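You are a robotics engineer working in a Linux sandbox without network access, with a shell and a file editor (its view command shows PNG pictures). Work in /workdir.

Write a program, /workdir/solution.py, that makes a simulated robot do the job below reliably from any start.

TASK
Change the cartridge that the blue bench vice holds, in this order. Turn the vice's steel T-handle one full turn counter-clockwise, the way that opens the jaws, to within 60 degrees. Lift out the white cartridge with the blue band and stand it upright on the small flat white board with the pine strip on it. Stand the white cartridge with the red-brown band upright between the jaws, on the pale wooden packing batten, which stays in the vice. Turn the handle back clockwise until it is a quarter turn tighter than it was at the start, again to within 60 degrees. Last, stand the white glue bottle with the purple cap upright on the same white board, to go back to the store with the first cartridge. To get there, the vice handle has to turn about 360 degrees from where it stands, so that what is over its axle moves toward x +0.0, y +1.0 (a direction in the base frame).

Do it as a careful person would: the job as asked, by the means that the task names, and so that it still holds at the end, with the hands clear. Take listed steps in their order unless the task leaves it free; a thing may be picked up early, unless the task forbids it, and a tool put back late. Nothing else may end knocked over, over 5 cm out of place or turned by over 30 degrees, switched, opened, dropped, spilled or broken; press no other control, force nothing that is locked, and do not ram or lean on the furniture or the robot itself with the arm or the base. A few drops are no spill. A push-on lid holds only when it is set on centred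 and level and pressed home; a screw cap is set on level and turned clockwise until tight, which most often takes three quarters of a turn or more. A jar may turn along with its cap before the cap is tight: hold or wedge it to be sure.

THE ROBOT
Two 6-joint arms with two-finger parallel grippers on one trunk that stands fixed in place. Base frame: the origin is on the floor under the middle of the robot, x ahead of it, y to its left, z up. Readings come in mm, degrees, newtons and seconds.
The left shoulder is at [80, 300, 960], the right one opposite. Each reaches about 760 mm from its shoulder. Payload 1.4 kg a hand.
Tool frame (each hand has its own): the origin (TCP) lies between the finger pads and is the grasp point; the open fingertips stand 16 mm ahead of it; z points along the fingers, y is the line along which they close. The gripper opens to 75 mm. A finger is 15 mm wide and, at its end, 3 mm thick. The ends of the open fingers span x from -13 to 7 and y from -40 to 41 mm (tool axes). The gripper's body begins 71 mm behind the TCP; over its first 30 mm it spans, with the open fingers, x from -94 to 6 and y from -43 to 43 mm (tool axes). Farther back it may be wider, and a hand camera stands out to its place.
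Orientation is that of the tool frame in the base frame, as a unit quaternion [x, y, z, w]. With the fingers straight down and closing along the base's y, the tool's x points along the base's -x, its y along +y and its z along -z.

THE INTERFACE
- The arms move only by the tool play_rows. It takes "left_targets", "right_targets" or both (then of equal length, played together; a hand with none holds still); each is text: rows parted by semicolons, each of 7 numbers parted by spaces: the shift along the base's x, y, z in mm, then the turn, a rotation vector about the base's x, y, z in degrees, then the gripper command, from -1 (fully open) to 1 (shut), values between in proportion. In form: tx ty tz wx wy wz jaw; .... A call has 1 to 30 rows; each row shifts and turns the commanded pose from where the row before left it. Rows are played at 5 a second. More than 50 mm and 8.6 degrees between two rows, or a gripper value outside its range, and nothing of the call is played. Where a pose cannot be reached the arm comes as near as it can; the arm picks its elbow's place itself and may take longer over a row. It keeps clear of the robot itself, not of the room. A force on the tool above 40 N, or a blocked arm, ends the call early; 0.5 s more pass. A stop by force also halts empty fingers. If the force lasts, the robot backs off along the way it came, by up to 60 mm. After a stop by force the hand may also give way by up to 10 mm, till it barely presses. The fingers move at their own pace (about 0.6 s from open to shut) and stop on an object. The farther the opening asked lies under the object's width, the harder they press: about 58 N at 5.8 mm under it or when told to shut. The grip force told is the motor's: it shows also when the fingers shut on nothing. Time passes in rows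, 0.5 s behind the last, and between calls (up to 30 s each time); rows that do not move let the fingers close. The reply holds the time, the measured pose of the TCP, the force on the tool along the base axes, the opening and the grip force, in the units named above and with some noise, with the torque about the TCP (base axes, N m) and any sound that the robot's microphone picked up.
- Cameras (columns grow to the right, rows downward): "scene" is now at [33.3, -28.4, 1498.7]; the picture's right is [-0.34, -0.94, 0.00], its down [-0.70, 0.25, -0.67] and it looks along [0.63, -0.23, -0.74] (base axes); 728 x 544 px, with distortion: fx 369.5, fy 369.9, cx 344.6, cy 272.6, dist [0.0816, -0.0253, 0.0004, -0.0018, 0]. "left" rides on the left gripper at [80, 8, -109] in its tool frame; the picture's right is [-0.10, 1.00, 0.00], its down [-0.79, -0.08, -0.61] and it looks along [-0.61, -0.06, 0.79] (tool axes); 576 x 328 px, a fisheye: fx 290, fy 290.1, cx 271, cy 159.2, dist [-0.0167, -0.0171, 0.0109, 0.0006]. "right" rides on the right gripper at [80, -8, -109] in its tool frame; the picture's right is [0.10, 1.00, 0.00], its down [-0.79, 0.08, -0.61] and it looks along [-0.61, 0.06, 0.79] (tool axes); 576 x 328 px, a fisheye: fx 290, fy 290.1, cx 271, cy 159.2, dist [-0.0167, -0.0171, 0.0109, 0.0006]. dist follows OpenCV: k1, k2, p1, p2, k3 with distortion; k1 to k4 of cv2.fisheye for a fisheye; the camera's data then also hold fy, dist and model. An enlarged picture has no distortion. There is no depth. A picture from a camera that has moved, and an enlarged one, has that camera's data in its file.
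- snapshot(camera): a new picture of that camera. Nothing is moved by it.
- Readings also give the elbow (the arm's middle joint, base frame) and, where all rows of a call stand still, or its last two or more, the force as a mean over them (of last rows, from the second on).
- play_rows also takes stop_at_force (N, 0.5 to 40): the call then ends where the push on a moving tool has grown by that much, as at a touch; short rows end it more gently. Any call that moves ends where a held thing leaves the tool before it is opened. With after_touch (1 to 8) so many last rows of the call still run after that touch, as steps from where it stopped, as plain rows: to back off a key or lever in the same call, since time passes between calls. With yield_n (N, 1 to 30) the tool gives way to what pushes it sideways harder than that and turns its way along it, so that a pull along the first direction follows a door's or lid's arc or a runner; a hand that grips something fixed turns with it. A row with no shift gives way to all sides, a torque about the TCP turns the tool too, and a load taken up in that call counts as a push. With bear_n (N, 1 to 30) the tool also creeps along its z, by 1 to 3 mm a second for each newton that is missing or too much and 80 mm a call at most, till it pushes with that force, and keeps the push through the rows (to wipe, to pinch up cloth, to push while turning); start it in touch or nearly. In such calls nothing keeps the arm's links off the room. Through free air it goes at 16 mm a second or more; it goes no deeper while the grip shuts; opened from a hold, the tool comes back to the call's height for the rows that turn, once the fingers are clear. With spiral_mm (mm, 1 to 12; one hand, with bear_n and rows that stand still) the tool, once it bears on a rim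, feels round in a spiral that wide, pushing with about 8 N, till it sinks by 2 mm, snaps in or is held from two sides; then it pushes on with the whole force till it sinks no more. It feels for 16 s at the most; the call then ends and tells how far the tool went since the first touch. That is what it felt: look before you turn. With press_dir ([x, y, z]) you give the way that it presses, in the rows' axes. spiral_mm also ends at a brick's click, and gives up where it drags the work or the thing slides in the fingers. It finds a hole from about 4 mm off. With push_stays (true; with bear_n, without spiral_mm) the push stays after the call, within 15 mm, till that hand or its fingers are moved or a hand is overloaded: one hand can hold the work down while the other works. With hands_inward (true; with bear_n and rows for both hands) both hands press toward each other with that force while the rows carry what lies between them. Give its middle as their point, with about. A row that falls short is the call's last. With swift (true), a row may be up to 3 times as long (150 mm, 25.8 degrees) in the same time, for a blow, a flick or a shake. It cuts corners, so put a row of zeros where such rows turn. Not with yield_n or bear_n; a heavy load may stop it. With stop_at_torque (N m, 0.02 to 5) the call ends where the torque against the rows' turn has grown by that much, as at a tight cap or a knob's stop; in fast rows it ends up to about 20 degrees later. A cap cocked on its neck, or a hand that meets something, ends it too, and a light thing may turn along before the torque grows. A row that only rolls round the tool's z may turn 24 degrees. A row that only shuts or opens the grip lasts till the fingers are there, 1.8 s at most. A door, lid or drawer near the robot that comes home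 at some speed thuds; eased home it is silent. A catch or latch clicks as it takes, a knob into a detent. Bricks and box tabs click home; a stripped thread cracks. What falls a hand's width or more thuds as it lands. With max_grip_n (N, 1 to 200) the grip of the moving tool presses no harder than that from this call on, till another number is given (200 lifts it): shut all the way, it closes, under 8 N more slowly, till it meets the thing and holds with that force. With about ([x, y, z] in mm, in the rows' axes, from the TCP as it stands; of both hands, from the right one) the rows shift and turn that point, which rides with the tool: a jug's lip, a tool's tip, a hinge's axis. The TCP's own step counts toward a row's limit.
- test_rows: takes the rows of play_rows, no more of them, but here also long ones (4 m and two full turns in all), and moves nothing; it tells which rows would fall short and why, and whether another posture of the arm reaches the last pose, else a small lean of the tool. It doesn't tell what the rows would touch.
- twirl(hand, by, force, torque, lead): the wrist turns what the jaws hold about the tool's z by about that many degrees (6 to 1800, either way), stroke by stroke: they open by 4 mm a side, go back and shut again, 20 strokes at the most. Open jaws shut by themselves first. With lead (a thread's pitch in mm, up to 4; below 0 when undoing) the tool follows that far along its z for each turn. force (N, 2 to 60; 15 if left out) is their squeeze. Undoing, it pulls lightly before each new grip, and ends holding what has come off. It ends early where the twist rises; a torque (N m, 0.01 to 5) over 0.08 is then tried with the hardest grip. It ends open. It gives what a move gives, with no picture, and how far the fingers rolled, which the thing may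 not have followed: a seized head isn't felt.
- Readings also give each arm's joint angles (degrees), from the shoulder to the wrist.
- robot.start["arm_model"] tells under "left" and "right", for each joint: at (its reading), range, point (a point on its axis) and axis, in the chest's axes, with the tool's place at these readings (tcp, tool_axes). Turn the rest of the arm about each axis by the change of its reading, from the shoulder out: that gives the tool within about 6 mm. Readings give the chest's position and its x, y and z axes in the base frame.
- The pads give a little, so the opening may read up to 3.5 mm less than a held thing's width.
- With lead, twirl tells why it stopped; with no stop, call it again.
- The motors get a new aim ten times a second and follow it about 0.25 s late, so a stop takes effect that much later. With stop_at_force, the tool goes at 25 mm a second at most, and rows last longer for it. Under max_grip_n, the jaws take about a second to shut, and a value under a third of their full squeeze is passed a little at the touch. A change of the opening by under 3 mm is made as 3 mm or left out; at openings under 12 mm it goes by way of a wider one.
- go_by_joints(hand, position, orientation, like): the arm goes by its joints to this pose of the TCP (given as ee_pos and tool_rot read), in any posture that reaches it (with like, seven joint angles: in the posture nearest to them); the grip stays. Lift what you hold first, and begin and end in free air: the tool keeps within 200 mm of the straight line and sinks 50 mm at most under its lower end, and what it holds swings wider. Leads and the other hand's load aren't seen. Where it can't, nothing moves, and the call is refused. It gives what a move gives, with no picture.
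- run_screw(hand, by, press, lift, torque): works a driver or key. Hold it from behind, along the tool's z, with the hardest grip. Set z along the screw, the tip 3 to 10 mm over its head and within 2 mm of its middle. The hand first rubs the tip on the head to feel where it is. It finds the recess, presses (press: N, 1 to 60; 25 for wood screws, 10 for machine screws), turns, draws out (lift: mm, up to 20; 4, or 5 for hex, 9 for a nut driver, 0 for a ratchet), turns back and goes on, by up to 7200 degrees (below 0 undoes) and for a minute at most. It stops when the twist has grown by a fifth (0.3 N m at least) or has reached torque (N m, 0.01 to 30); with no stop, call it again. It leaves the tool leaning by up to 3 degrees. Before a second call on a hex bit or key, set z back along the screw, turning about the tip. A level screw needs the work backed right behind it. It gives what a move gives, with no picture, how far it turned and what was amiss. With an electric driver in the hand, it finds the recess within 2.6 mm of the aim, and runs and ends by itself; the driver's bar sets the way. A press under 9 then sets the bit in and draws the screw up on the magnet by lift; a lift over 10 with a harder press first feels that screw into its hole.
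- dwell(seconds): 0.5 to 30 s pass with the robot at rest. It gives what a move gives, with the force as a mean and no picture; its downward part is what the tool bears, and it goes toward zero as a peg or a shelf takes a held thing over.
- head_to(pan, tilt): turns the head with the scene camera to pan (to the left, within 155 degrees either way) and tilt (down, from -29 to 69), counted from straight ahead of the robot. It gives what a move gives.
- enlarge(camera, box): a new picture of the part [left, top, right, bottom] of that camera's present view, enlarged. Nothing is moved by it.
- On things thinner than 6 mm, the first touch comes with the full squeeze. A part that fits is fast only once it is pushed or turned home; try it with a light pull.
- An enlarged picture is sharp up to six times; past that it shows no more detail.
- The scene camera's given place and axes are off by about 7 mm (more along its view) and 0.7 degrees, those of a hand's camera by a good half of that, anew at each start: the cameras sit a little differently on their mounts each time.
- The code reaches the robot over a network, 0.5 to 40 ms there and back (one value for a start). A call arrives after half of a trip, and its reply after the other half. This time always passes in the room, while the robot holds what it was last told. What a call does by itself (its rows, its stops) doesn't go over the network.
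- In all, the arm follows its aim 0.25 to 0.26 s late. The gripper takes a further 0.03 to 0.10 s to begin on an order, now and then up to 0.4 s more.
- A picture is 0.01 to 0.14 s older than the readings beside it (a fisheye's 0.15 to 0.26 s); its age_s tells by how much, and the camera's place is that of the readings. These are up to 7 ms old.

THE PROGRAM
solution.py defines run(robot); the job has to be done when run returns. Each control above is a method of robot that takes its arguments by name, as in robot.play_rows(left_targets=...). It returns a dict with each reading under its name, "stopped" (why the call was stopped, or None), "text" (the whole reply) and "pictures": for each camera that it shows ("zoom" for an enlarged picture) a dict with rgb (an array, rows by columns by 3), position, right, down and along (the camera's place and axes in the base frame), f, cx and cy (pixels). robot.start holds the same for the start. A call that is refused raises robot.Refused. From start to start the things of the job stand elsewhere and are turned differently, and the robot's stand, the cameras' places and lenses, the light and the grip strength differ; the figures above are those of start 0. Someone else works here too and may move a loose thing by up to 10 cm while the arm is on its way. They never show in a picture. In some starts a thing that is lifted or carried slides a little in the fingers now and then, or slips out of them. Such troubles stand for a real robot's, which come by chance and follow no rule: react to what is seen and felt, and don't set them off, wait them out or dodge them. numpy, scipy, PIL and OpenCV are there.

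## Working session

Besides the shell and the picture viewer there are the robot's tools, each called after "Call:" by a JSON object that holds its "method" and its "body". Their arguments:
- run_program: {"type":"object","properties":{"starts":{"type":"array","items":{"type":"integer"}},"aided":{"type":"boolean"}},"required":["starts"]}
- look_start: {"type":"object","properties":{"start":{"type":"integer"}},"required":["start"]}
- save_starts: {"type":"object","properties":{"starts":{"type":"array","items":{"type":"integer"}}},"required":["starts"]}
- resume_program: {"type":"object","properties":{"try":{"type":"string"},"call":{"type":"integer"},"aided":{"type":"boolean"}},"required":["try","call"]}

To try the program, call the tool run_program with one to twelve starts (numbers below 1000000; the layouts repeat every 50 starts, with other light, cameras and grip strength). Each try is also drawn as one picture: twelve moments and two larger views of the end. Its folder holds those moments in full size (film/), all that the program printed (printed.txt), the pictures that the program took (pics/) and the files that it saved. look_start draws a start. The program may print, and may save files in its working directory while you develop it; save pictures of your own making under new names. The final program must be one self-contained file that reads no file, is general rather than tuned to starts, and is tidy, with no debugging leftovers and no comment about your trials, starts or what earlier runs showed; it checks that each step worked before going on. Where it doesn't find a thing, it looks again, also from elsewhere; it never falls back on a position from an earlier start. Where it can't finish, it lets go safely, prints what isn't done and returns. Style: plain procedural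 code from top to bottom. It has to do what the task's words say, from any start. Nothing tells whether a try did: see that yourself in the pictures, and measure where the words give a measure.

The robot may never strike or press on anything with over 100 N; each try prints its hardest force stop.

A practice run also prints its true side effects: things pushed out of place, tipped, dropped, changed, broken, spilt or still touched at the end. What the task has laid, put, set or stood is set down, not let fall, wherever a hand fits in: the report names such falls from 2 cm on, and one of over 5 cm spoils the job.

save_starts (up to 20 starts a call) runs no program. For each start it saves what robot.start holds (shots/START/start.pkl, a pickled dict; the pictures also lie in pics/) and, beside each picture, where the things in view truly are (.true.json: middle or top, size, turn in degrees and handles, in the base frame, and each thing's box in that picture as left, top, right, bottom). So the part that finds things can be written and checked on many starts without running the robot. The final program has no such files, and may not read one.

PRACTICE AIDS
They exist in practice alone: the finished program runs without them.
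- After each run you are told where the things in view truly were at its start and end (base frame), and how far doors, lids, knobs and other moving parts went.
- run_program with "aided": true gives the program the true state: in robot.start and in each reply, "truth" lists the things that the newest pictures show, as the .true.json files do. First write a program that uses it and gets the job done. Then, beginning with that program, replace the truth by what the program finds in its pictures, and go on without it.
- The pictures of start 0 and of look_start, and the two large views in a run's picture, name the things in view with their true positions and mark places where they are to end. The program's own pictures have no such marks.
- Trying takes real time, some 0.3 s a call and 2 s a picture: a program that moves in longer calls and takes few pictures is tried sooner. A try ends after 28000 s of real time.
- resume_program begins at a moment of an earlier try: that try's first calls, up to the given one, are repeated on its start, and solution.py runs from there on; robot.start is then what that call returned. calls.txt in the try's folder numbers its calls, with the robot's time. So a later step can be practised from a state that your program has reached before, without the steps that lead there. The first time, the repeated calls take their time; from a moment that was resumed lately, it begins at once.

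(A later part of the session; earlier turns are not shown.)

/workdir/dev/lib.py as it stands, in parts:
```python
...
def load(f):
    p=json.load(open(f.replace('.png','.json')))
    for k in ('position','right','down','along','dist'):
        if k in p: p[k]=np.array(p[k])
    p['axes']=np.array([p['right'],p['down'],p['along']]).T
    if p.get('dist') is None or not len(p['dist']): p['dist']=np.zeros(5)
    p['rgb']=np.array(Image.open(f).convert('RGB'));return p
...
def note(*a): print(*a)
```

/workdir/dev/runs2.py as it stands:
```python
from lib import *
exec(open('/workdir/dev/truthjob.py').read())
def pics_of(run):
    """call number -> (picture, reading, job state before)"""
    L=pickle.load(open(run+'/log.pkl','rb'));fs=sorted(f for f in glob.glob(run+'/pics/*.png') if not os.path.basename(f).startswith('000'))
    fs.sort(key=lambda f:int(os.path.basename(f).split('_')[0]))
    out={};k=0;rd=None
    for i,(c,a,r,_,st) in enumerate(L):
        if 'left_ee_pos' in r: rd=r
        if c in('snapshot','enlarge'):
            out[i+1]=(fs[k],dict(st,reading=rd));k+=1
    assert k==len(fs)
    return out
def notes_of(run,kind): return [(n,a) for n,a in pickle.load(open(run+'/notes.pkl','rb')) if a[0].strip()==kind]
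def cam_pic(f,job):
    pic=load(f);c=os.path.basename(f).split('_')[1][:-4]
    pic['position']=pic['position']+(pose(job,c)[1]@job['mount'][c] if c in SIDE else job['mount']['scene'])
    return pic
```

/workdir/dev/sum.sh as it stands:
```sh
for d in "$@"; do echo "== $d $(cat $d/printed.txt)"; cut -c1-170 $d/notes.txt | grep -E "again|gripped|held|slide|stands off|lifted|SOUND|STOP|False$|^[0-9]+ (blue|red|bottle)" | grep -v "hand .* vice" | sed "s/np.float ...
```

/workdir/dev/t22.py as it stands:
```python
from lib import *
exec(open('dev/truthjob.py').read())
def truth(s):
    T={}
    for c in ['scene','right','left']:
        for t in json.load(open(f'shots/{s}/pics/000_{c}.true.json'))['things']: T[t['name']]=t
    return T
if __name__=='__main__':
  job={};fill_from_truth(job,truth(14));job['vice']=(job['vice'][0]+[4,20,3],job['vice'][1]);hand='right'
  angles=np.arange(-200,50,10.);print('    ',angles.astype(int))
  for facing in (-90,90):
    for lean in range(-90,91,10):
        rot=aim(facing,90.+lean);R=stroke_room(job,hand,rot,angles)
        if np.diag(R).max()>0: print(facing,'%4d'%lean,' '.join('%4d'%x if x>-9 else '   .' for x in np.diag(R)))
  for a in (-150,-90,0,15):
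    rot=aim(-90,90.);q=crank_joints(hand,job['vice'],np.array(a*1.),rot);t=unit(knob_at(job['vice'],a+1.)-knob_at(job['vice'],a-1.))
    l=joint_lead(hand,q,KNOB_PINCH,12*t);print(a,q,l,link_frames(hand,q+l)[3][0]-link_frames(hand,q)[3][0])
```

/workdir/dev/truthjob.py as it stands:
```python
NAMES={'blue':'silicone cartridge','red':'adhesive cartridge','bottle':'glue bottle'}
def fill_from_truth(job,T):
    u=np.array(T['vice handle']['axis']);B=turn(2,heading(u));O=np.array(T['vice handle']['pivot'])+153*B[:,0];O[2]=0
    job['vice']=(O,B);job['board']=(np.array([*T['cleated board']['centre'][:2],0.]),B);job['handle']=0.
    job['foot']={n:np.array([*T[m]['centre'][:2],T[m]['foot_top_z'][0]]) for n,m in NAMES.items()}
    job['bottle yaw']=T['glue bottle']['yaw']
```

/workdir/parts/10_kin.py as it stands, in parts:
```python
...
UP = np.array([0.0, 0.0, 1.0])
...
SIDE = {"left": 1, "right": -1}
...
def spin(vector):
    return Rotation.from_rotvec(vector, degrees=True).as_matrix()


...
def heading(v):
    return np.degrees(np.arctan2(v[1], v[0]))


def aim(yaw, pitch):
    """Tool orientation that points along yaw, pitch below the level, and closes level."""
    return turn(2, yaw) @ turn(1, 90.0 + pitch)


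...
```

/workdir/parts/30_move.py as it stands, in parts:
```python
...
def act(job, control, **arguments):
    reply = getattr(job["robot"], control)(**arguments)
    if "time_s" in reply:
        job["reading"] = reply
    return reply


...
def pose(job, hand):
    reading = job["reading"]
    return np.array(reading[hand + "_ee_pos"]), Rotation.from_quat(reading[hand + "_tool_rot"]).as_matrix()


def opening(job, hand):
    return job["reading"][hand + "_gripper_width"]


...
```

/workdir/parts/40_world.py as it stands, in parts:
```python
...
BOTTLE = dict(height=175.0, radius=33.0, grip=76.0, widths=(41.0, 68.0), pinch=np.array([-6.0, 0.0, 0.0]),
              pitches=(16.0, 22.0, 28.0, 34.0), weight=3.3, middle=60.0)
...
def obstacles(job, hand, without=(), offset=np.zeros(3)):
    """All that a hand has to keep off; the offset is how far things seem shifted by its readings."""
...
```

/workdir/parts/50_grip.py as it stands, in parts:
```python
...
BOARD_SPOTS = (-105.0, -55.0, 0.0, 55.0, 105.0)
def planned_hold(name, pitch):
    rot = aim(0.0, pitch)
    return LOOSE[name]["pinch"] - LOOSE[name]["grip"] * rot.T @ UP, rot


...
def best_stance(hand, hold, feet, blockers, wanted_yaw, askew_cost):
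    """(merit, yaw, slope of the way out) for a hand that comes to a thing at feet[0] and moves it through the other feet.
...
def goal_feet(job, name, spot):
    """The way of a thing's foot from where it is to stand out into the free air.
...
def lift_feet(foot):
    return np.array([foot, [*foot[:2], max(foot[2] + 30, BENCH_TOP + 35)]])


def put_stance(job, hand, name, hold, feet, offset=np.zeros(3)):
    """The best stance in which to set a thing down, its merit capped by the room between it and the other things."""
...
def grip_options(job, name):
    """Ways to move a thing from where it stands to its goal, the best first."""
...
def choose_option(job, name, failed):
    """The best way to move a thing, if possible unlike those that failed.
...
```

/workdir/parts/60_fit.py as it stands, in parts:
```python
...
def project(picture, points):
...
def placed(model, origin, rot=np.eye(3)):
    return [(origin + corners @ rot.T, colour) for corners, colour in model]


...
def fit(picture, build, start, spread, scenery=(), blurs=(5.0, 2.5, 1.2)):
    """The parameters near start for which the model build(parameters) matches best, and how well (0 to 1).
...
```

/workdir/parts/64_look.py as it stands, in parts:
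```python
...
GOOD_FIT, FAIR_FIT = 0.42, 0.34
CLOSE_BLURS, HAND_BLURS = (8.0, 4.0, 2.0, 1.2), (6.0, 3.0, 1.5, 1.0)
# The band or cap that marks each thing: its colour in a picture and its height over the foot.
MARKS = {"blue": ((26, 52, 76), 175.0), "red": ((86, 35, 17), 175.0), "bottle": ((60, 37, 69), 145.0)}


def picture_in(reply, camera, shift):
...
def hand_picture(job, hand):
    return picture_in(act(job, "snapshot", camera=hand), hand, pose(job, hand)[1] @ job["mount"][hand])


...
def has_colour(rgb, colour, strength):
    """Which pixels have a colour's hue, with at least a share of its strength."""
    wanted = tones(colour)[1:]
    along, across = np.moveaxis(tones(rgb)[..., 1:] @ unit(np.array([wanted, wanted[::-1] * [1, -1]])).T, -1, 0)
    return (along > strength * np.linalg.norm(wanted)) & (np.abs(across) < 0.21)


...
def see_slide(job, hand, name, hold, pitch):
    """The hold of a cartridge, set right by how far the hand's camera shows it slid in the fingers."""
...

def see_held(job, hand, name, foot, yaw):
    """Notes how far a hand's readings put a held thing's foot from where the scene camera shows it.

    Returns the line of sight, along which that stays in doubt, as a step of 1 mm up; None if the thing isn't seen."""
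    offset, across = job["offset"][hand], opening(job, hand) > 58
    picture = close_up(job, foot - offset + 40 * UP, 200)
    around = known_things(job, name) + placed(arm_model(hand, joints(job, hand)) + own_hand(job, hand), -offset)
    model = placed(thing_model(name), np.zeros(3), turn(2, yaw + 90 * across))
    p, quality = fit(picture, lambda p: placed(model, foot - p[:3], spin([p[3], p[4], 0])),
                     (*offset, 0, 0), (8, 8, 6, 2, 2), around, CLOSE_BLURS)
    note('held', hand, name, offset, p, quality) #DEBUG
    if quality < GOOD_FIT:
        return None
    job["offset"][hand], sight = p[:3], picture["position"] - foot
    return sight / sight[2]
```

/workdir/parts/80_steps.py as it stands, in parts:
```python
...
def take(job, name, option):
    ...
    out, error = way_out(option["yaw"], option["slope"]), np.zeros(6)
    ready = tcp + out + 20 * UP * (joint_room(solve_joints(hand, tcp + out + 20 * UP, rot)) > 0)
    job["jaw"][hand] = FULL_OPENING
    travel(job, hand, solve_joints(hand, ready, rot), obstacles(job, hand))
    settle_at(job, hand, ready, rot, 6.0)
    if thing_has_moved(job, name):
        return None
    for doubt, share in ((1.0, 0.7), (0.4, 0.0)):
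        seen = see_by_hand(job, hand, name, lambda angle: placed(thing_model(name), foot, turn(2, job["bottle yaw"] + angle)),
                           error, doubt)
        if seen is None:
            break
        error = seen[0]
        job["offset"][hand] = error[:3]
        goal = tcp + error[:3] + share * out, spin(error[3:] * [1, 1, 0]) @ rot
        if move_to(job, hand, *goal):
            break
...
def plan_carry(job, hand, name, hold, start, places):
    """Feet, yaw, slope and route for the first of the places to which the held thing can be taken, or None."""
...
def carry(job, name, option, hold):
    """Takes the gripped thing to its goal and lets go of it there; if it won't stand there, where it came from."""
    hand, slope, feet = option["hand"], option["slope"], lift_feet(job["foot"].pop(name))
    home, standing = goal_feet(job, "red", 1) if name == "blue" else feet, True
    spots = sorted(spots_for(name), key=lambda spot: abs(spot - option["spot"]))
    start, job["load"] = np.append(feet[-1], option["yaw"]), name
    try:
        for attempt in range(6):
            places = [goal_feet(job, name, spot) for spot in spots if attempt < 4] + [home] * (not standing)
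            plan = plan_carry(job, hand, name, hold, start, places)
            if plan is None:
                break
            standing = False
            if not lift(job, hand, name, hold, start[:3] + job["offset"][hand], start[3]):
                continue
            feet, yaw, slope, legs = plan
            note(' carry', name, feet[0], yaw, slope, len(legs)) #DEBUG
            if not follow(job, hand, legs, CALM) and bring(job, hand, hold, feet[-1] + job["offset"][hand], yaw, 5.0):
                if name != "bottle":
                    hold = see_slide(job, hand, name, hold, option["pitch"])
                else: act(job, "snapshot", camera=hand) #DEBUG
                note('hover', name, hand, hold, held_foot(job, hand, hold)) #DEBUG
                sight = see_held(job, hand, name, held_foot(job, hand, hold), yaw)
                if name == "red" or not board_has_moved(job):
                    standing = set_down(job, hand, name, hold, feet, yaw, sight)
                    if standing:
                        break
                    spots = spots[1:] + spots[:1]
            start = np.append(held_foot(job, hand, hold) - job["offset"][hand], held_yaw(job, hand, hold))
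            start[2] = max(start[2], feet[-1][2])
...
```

```bash
cd /workdir && python3 - <<'E'
import re
f='parts/64_look.py';s=open(f).read()
s=s.replace('''def see_held(job''','''def see_sag(job, hand, hold, pitch):
    """The hold of the bottle, set right by how far the hand's camera shows its label's purple stripe sunk in the fingers."""
    picture, (tcp, rot) = hand_picture(job, hand), pose(job, hand)
    across, sunk = np.meshgrid(np.linspace(-0.55, 0.55, 50) * opening(job, hand), np.arange(-15.0, 45.0))
    points = np.stack([np.full_like(sunk, -15), across, STRIPE_HEIGHT - BOTTLE["grip"] - sunk], -1)
    pixels = project(picture, tcp + (BOTTLE["pinch"] + points @ aim(0.0, pitch)) @ rot.T)
    colours = cv2.remap(cv2.GaussianBlur(picture["rgb"], (0, 0), 1), np.float32(pixels), None, cv2.INTER_LINEAR)
    stripe = sunk[has_colour(colours, MARKS["bottle"][0], 0.6)]
    note('sag', len(stripe), np.median(stripe) if len(stripe) else 0) #DEBUG
    if len(stripe) < 10 or np.median(stripe) < 11:
        return hold
    return BOTTLE["pinch"] - (BOTTLE["grip"] + np.median(stripe)) * hold[1].T @ UP, hold[1]


def see_held(job''')
s=s.replace('''    p, quality = fit(picture, lambda p: placed(model, foot - p[:3], spin([p[3], p[4], 0])),
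                     (*offset, 0, 0), (8, 8, 6, 2, 2), around, CLOSE_BLURS)
    note('held', hand, name, offset, p, quality) #DEBUG
    if quality < GOOD_FIT:
''','''    likely, spread = (*offset, 0, 0), (8, 8, 6, 2, 2)
    p, quality = fit(picture, lambda p: placed(model, foot - p[:3], spin([p[3], p[4], 0])), likely, spread, around, CLOSE_BLURS)
    note('held', hand, name, offset, p, quality) #DEBUG
    if quality < GOOD_FIT or np.linalg.norm((p - likely) / spread) > 4.2:
''')
s=s.replace('''"bottle": ((60, 37, 69), 145.0)}
''','''"bottle": ((60, 37, 69), 145.0)}
STRIPE_HEIGHT = 79.0
''')
open(f,'w').write(s)
f='parts/80_steps.py';s=open(f).read()
s=s.replace('''                if name != "bottle":
                    hold = see_slide(job, hand, name, hold, option["pitch"])
                else: act(job, "snapshot", camera=hand) #DEBUG
''','''                hold = see_sag(job, hand, hold, pitch) if name == "bottle" else see_slide(job, hand, name, hold, pitch)
''')
s=s.replace('''    hand, slope, feet = option["hand"], option["slope"], lift_feet(job["foot"].pop(name))''','''    hand, pitch, slope, feet = option["hand"], option["pitch"], option["slope"], lift_feet(job["foot"].pop(name))''')
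open(f,'w').write(s)
E
cat > dev/u4.py <<'E'
from runs2 import *
L=pickle.load(open('runs/014_start15/log.pkl','rb'))
job=L[-1][4];print(job['vice'][0],job['board'][0],job['foot'],job['bottle yaw'],job['handle'])
name='bottle'
for hand in SIDE:
    blockers=obstacles(job,hand,(name,))
    for pitch in (0,8,16,22,28,34,42,50):
        hold=planned_hold(name,pitch)
        take=best_stance(hand,hold,lift_feet(job['foot'][name]),blockers,job['bottle yaw'],18.)
        print(hand,pitch,'take %.0f y%.0f'%take[:2],' '.join('%.0f(%.0f)'%put_stance(job,hand,name,hold,goal_feet(job,name,s))[:2] for s in (-120,-105,-55,0,55,105)))
job=L[84][4];print(job['foot'])
for o in grip_options(job,'blue')[:40]: print({k:(round(float(v)) if k!='hand' else v) for k,v in o.items()})
for spot in BOARD_SPOTS:
    later={**job,'foot':dict(job['foot'])};later['foot']['blue']=goal_feet(job,'blue',spot)[0]
    r=grip_options(later,'red')[:1];later['foot']['red']=goal_feet(job,'red',1)[0]
    print(spot,r,grip_options(later,'bottle')[:1])
E
python3 dev/u4.py
```

```text
[ 694.5 -118.5    0. ] [775.8  45.7   0. ] {'blue': array([660.5,  82. , 877. ]), 'red': array([ 687.9, -109.1,  823. ]), 'bottle': array([605.3, 239.2, 860. ])} 44.26270456061804 -84.47224934408979
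left 0 take -inf y-6 -inf(-27) -inf(-27) -inf(-26) -inf(-24) -inf(0) -inf(0)
left 8 take -inf y-6 -inf(-27) -inf(-27) -inf(-26) -inf(-24) -inf(0) -inf(0)
left 16 take -inf y-6 -inf(-27) -inf(-27) -inf(-26) -inf(-24) -inf(0) -inf(0)
left 22 take 8 y39 -inf(-27) -inf(-27) -inf(-26) -inf(-24) -inf(0) -inf(0)
left 28 take 23 y39 -inf(-27) -inf(-27) -inf(-26) -inf(-24) -inf(0) -inf(0)
left 34 take 36 y39 -inf(-27) -inf(-27) -inf(-26) -inf(-24) -inf(0) -inf(0)
left 42 take 37 y31 -inf(-27) -inf(-27) -inf(-26) -inf(-24) -inf(0) -inf(0)
left 50 take 34 y24 -inf(-27) -inf(-27) -inf(-26) -inf(-24) -inf(0) -inf(0)
right 0 take -inf y45 -inf(16) -inf(17) -inf(20) -5(9) -inf(0) -inf(0)
right 8 take -inf y45 -inf(16) -inf(17) -inf(20) -7(17) -inf(0) -inf(0)
right 16 take -inf y45 -inf(16) -inf(17) -inf(20) -inf(24) -inf(0) -inf(0)
right 22 take -inf y45 -inf(16) -inf(17) -inf(20) -inf(24) -inf(0) -inf(0)
right 28 take -inf y45 -inf(16) -inf(17) -inf(20) -inf(24) -inf(0) -inf(0)
right 34 take -inf y45 -inf(16) -inf(17) -inf(20) -inf(24) -inf(0) -inf(0)
right 42 take -inf y45 -inf(16) -inf(17) -inf(20) -inf(24) -inf(0) -inf(0)
right 50 take -inf y45 -inf(16) -inf(17) -inf(20) -inf(24) -inf(0) -inf(0)
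{'blue': array([ 679.8, -101.5,  823. ]), 'red': array([474.8, 252.3, 860. ])}
{'merit': 41, 'hand': 'right', 'pitch': 0, 'yaw': 40, 'slope': 25, 'spot': 105}
{'merit': 37, 'hand': 'right', 'pitch': 0, 'yaw': 40, 'slope': 25, 'spot': 55}
{'merit': 30, 'hand': 'right', 'pitch': 8, 'yaw': 18, 'slope': 8, 'spot': 105}
{'merit': 19, 'hand': 'left', 'pitch': 0, 'yaw': -33, 'slope': 0, 'spot': 105}
{'merit': 19, 'hand': 'left', 'pitch': 0, 'yaw': -33, 'slope': 0, 'spot': 55}Traceback (most recent call last):
  File "/workdir/dev/u4.py", line 16, in <module>
    print(spot,r,grip_options(later,'bottle')[:1])
                 ~~~~~~~~~~~~^^^^^^^^^^^^^^^^
  File "/workdir/parts/50_grip.py", line 90, in grip_options
    take = best_stance(hand, hold, lift_feet(job["foot"][name]), blockers, job["bottle yaw"], 18.0 * (name == "bottle"))
                                             ~~~~~~~~~~~^^^^^^
KeyError: 'bottle'
```

```bash
cd /workdir && grep -n "stands" runs/014_start15/notes.txt | cut -c1-150 | head -40; grep -c views_by_hand runs/014_start15/solution.py; ls runs/014_start15/pics | grep png | head -24 | tr '\n' ' '; grep -h "stands .* False" runs/01[34]*/notes.txt | wc -l;  grep "stands .* False" runs/01[34]*/notes.txt | cut -c1-150 | grep -v " 0.00 False"
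```

```text
1:8 stands blue [664.3 -99.1 823. ] [17.3 -2.8 10.6] 0.60 True
5:18 stands blue [ 681.6 -101.8  823. ] [-2.1  0.3  0. ] 0.62 True
6:22 stands red [458.5 241.7 860. ] [16.1 10.3  5.9] 0.64 True
7:26 stands bottle [601. 235. 860.] [ 4.6  4.1 44.4] 0.57 True
39:81 stands blue [ 679.6 -101.6  823. ] [ 0.2  0.  -1.5] 0.63 True
40:83 stands red [474.5 252.  860. ] [0.2 0.4 5.7] 0.65 True
41:85 stands bottle [605.6 239.1 860. ] [-0.2  0.  44.2] 0.55 True
43:90 stands blue [ 679.8 -101.5  823. ] [ 0.3  0.1 -2.7] 0.63 True
60:113    stands off [-0.4  0.5  1.8]
62:121 stands blue [657.3  78.8 877. ] [ 3.3  3.3 -2. ] 0.65 True
63:123 stands red [474.8 252.3 860. ] [0.3 0.  6. ] 0.64 True
64:125 stands bottle [605.4 239.1 860. ] [-0.1 -0.  43.3] 0.55 True
66:129 stands blue [660.6  82.1 877. ] [ 0.   0.  -1.7] 0.65 True
67:131 stands red [475.  252.4 860. ] [-0.3  0.1  8.4] 0.64 True
68:133 stands bottle [605.2 239.1 860. ] [ 0.1  0.2 45.1] 0.55 True
70:138 stands red [474.8 252.4 860. ] [-0.  -0.2 -3.5] 0.44 True
90:161    stands off [-1.2 -0.6 -3.9]
92:169 stands blue [660.7  82.2 877. ] [ 0.  -0.2 -1.8] 0.65 True
93:171 stands red [ 684.3 -111.2  823. ] [0.4 0.  2.1] 0.64 True
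94:173 stands bottle [605.4 239.3 860. ] [-0.  -0.1 43.8] 0.55 True
130:232 stands blue [660.7  82.  877. ] [-0.2  0.  -1.9] 0.65 True
131:234 stands red [ 684.6 -111.2  823. ] [3.3 2.  6.4] 0.63 True
132:236 stands bottle [605.4 239.1 860. ] [-0.   0.1 44.3] 0.55 True
2
000_left.png 000_right.png 000_scene.png 008_scene.png 010_zoom.png 012_zoom.png 015_zoom.png 017_scene.png 019_zoom.png 021_zoom.png 024_scene.png 026_zoom.png 028_scene.png 030_zoom.png 033_right.png 054_right.png 077_right.png 095_zoom.png 097_zoom.png 099_zoom.png 102_zoom.png 104_zoom.png 110_zoom.png 111_right.png 24
runs/013_start2/notes.txt:304 stands bottle [558.3 284.  860. ] [-0.3 -1.5 53.3] 0.64 False
runs/013_start3/notes.txt:246 stands bottle [543.7 292.  860. ] [-11.9   6.3  97.8] 0.69 False
runs/013_start4/notes.txt:93 stands blue [602.5 -34.8 823. ] [ 0.7  0.1 10.5] 0.31 False
runs/013_start4/notes.txt:245 stands bottle [511.1 285.9 860. ] [-4.3 -1.7 97. ] 0.63 False
runs/013_start5/notes.txt:87 stands blue [ 449.6 -429.2  823. ] [ -0.2   0.2 -13.6] 0.49 False
runs/013_start5/notes.txt:130 stands red [542.6   5.1 860. ] [  0.1  -0.1 -20.1] 0.34 False
runs/013_start7/notes.txt:85 stands blue [ 358.5 -539.2  823. ] [-1.   1.1 19.6] 0.38 False
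runs/014_start10/notes.txt:85 stands blue [ 473.8 -472.2  823. ] [-0.3  1.1 13.5] 0.23 False
runs/014_start10/notes.txt:128 stands red [524.7 -38.3 860. ] [ -3.2   1.1 -12.1] 0.25 False
runs/014_start10/notes.txt:234 stands bottle [621.8 -21.5 860. ] [-0.8  2.9 10.6] 0.38 False
runs/014_start11/notes.txt:91 stands blue [608.8 -25.4 823. ] [0.3 0.3 3.5] 0.39 False
runs/014_start11/notes.txt:117 stands blue [611.1 -28.5 823. ] [-0.6  0.1 11.5] 0.38 False
runs/014_start11/notes.txt:260 stands bottle [486.1 218.8 860. ] [-12.8 -15.7  -4.6] 0.14 False
runs/014_start12/notes.txt:86 stands blue [ 469.3 -496.5  823. ] [  0.7   0.2 -22.9] 0.47 False
runs/014_start12/notes.txt:110 stands blue [ 467.2 -500.4  823. ] [  0.7   0.2 -21.7] 0.37 False
runs/014_start12/notes.txt:250 stands bottle [ 655.3 -137.7  860. ] [-16.7 -13.6 -58.8] 0.52 False
runs/014_start16/notes.txt:89 stands blue [664.1 -25.8 823. ] [-0.  -0.1  4.6] 0.49 False
runs/014_start8/notes.txt:86 stands blue [ 411.  -494.3  823. ] [-0.2 -0.   5.8] 0.45 False
runs/014_start8/notes.txt:130 stands red [536.8 -79.8 860. ] [ -0.3   0.9 -14.7] 0.72 False
runs/014_start8/notes.txt:240 stands bottle [ 558.6 -172.3  860. ] [-0.3  0.2 87.9] 0.21 False
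runs/014_start9/notes.txt:88 stands blue [ 425.9 -486.7  823. ] [ -0.8   0.6 -16.1] 0.36 False
```

```bash
cd /workdir && sed -i 's/L\[84\]/L[85]/' dev/u4.py && python3 dev/u4.py | tail -13 | sed 's/np.float64//g'
```

```text
right 42 take -inf y45 -inf(16) -inf(17) -inf(20) -inf(24) -inf(0) -inf(0)
right 50 take -inf y45 -inf(16) -inf(17) -inf(20) -inf(24) -inf(0) -inf(0)
{'blue': array([ 679.8, -101.5,  823. ]), 'red': array([474.8, 252.3, 860. ]), 'bottle': array([605.4, 239.1, 860. ])}
{'merit': 41, 'hand': 'right', 'pitch': 0, 'yaw': 40, 'slope': 25, 'spot': 105}
{'merit': 37, 'hand': 'right', 'pitch': 0, 'yaw': 40, 'slope': 25, 'spot': 55}
{'merit': 30, 'hand': 'right', 'pitch': 8, 'yaw': 18, 'slope': 8, 'spot': 105}
{'merit': 19, 'hand': 'left', 'pitch': 0, 'yaw': -33, 'slope': 0, 'spot': 105}
{'merit': 19, 'hand': 'left', 'pitch': 0, 'yaw': -33, 'slope': 0, 'spot': 55}
-105.0 [{'merit': (44.6872797848867), 'hand': 'right', 'pitch': 8.0, 'yaw': (53.097018377170805), 'slope': 8, 'spot': 1}] [{'merit': (40.280549060930035), 'hand': 'left', 'pitch': 34.0, 'yaw': (38.632504516206836), 'slope': 34, 'spot': 105.0}]
-55.0 [{'merit': (44.67890932255063), 'hand': 'right', 'pitch': 8.0, 'yaw': (53.097018377170805), 'slope': 8, 'spot': 1}] [{'merit': (40.280549060930035), 'hand': 'left', 'pitch': 34.0, 'yaw': (38.632504516206836), 'slope': 34, 'spot': 105.0}]
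0.0 [{'merit': (44.650502516629786), 'hand': 'right', 'pitch': 8.0, 'yaw': (53.097018377170805), 'slope': 8, 'spot': 1}] [{'merit': (40.280549060930035), 'hand': 'left', 'pitch': 34.0, 'yaw': (38.632504516206836), 'slope': 34, 'spot': 105.0}]
55.0 [{'merit': (44.662658574162826), 'hand': 'right', 'pitch': 8.0, 'yaw': (53.097018377170805), 'slope': 8, 'spot': 1}] []
105.0 [{'merit': (44.6872797848867), 'hand': 'right', 'pitch': 8.0, 'yaw': (53.097018377170805), 'slope': 8, 'spot': 1}] []
```

```bash
cd /workdir && cat > dev/t6.py <<'E'
from t22 import *
import time
def note(*a): pass
def plan(job):
    out='';worst=99
    for name in ('blue','red','bottle'):
        try: o=choose_option(job,name,[])
        except Trouble as e: return out+' | FAIL '+name,-99
        h=o['hand'];feet=goal_feet(job,name,o['spot'])
        pl=plan_carry(job,h,name,planned_hold(name,o['pitch']),np.r_[lift_feet(job['foot'][name])[-1],o['yaw']],[feet])
        if pl is None: return out+' | NOROUTE '+name,-99
        out+=f" | {name} {o['merit']:3.0f} {h[0]} p{o['pitch']:2.0f} y{o['yaw']:4.0f},{pl[1]:4.0f} s{o['spot']} n{len(pl[3])}"
        job['foot'][name]=feet[0];worst=min(worst,o['merit'])
    return out,worst
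def job_of(s,shift=(0,0,0)):
    job={'offset':{h:np.zeros(3) for h in SIDE}};fill_from_truth(job,truth(s));shift=np.array(shift,float)
    for k in ('vice','board'): job[k]=(job[k][0]+shift,job[k][1])
    job['foot']={n:f+shift for n,f in job['foot'].items()}
    return job
if __name__=='__main__':
  for s in eval(sys.argv[1]):
    for shift in eval(sys.argv[2]):
        job=job_of(s,(*shift,0));t0=time.time();v,b=job['vice'],job['board']
        head=f"{s:2d} v{v[0][:2].round()} yaw{heading(v[1][:,0]):3.0f} b{((b[0]-v[0])@v[1])[:2].round()}"
        print(head,plan(job)[0],'%.1f'%(time.time()-t0),flush=True)
E
python3 dev/t6.py "range(30)" "[(0,0)]"
```

```text
 0 v[ 461. -460.] yaw  0 b[209. 157.]  | blue  52 r p24 y -19,  -0 s0.0 n1 | red  25 r p32 y  25, -20 s1 n2 | bottle  36 r p34 y  71, -34 s105.0 n1 7.6
 1 v[ 411. -460.] yaw  0 b[209. 134.]  | blue  49 r p16 y -22, -15 s-105.0 n2 | red  45 r p24 y -12, -23 s1 n2 | bottle  40 r p34 y  83,   3 s55.0 n2 9.1
 2 v[ 686. -106.] yaw 45 b[210. 162.]  | blue  25 l p 0 y -40,  -2 s0.0 n1 | red  47 r p 8 y  61,  18 s1 n1 | bottle  37 l p34 y  58, -35 s105.0 n2 2.4
 3 v[651. -70.] yaw 45 b[209. 117.]  | blue  47 l p 8 y -32,   6 s0.0 n1 | red  46 l p 8 y  23, -32 s1 n1 | bottle  44 l p34 y  22, -34 s105.0 n2 2.1
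 4 v[616. -35.] yaw 45 b[209. 116.]  | blue  44 l p 8 y -31,  31 s0.0 n1 | red  48 r p16 y  52,  27 s1 n1 | bottle  40 l p34 y  60, -31 s105.0 n2 2.8
 5 v[ 461. -460.] yaw  0 b[209. 138.]  | blue  49 r p16 y -19, -13 s-105.0 n2 | red  51 r p24 y  32, -20 s1 n1 | bottle  36 r p34 y  34,   3 s55.0 n2 7.6
 6 v[ 511. -210.] yaw  0 b[209. 179.]  | blue  49 r p16 y  21,  20 s-55.0 n1 | red  48 l p16 y -13, -48 s1 n2 | bottle  36 l p34 y -71, -21 s105.0 n2 5.3
 7 v[ 361. -560.] yaw  0 b[185.  60.]  | blue  51 r p24 y -38, -31 s-55.0 n1 | red  48 r p24 y  11, -17 s1 n1 | bottle  39 r p34 y -58, -13 s105.0 n2 7.9
 8 v[ 411. -510.] yaw  0 b[163.  60.]  | blue  51 r p24 y -28, -24 s-55.0 n2 | red  37 r p16 y -35,  -7 s1 n2 | bottle  27 r p34 y  15,  -6 s105.0 n1 8.9
 9 v[ 411. -510.] yaw  0 b[209. 178.]  | blue  50 r p24 y -13,  -4 s0.0 n1 | red  29 r p40 y  74,  -7 s1 n2 | bottle  38 r p28 y -31, -52 s105.0 n2 9.5
10 v[ 461. -510.] yaw  0 b[209. 180.]  | blue  50 r p24 y -10,  -9 s-55.0 n1 | red  48 r p24 y  28, -26 s1 n1 | bottle  41 r p34 y  10,   8 s105.0 n1 6.4
11 v[616. -35.] yaw 45 b[171.  61.]  | blue  49 l p16 y -31,  -5 s0.0 n1 | red  46 l p16 y -28, -16 s1 n2 | bottle  45 l p28 y  -3, -31 s105.0 n2 3.3
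12 v[ 461. -510.] yaw  0 b[209. 165.]  | blue  51 r p24 y -18, -10 s-55.0 n1 | red  50 r p24 y  28, -19 s1 n1 | bottle  41 r p34 y  -7,   6 s105.0 n2 4.9
13 v[686. -35.] yaw 45 b[210. 144.]  | blue  43 l p 8 y -28,  11 s0.0 n1 | red  46 l p 8 y   4, -28 s1 n1 | bottle  43 l p34 y  35, -36 s105.0 n1 1.5
14 v[ 361. -510.] yaw  0 b[209. 105.]  | blue  46 r p24 y -32,   8 s105.0 n1 | red  30 r p40 y  68, -33 s1 n2 | bottle  33 r p28 y -31, -42 s-55.0 n2 9.3
15 v[ 686. -106.] yaw 45 b[170.  60.]  | blue  24 l p 0 y -40, -23 s0.0 n1 | red  45 r p 8 y  54,  18 s1 n1 | bottle  42 l p34 y  39, -28 s105.0 n1 2.5
16 v[686. -35.] yaw 45 b[209. 164.]  | blue  43 l p 8 y -28, -13 s-55.0 n1 | red  45 l p 8 y  13, -28 s1 n2 | bottle  34 l p34 y -38, -30 s55.0 n2 3.1
17 v[ 511. -210.] yaw  0 b[209.  75.]  | blue  51 r p24 y  29,  10 s-55.0 n1 | red  49 l p16 y -17, -48 s1 n1 | bottle  25 l p28 y  -8, -29 s105.0 n1 3.2
18 v[ 461. -460.] yaw  0 b[209. 135.]  | blue  49 r p16 y -19, -13 s-105.0 n2 | red  52 r p24 y  28, -20 s1 n1 | bottle  16 r p34 y   9,   3 s55.0 n2 6.7
19 v[686. -35.] yaw 45 b[172.  60.]  | blue  35 l p 0 y -35,  -3 s0.0 n1 | red  44 l p 8 y   5, -20 s1 n2 | bottle  42 l p34 y -49, -36 s105.0 n2 2.6
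20 v[ 361. -510.] yaw  0 b[209. 109.]  | blue  50 r p24 y -32, -19 s-55.0 n1 | red  51 r p24 y  30, -37 s-1 n2 | bottle  25 r p34 y  16,   1 s105.0 n1 7.7
21 v[ 686. -106.] yaw 45 b[210.  86.]  | blue  24 l p 0 y -40,  -5 s0.0 n1 | red  41 r p 0 y  60,  33 s1 n2 | bottle  36 l p34 y -76, -31 s105.0 n1 3.2
22 v[ 361. -510.] yaw  0 b[209.  98.]  | blue  50 r p24 y -32, -20 s-55.0 n1 | red  46 r p24 y -19, -37 s-1 n3 | bottle  36 r p28 y -55,  -1 s105.0 n2 19.1
23 v[ 686. -106.] yaw 45 b[166.  60.]  | blue  30 r p 0 y  41,  25 s0.0 n1 | red  27 r p 8 y  39,  18 s1 n3 | bottle  45 l p28 y  16, -36 s105.0 n1 6.2
24 v[ 361. -510.] yaw  0 b[209. 124.]  | blue  52 r p40 y -32, -11 s0.0 n1 | red  32 r p24 y -22, -33 s1 n2 | bottle  40 r p28 y   5, -58 s105.0 n1 9.9
25 v[651. -70.] yaw 45 b[209. 140.]  | blue  36 l p 0 y -39,  12 s-55.0 n1 | red  47 r p 8 y  59,  22 s1 n2 | bottle  43 l p34 y -47, -36 s55.0 n2 2.8
26 v[ 461. -510.] yaw  0 b[209. 144.]  | blue  52 r p24 y -25,  -7 s0.0 n1 | red  18 r p24 y -18, -26 s1 n2 | bottle  37 r p34 y  64, -33 s105.0 n1 8.9
27 v[ 511. -210.] yaw  0 b[209. 183.]  | blue  49 r p16 y  21,  13 s-55.0 n2 | red  47 l p16 y -11, -48 s1 n1 | bottle  39 l p34 y -12, -21 s105.0 n1 2.8
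28 v[ 411. -510.] yaw  0 b[209. 183.]  | blue  50 r p24 y -13,  -3 s0.0 n1 | red  24 r p 8 y -33, -29 s1 n2 | bottle  38 r p34 y  12, -51 s105.0 n2 9.3
29 v[ 411. -510.] yaw  0 b[168.  60.]  | blue  51 r p24 y -28, -24 s-55.0 n1 | red  48 r p24 y  -6, -22 s1 n2 | bottle  33 r p34 y -50,  -6 s105.0 n1 9.8
```

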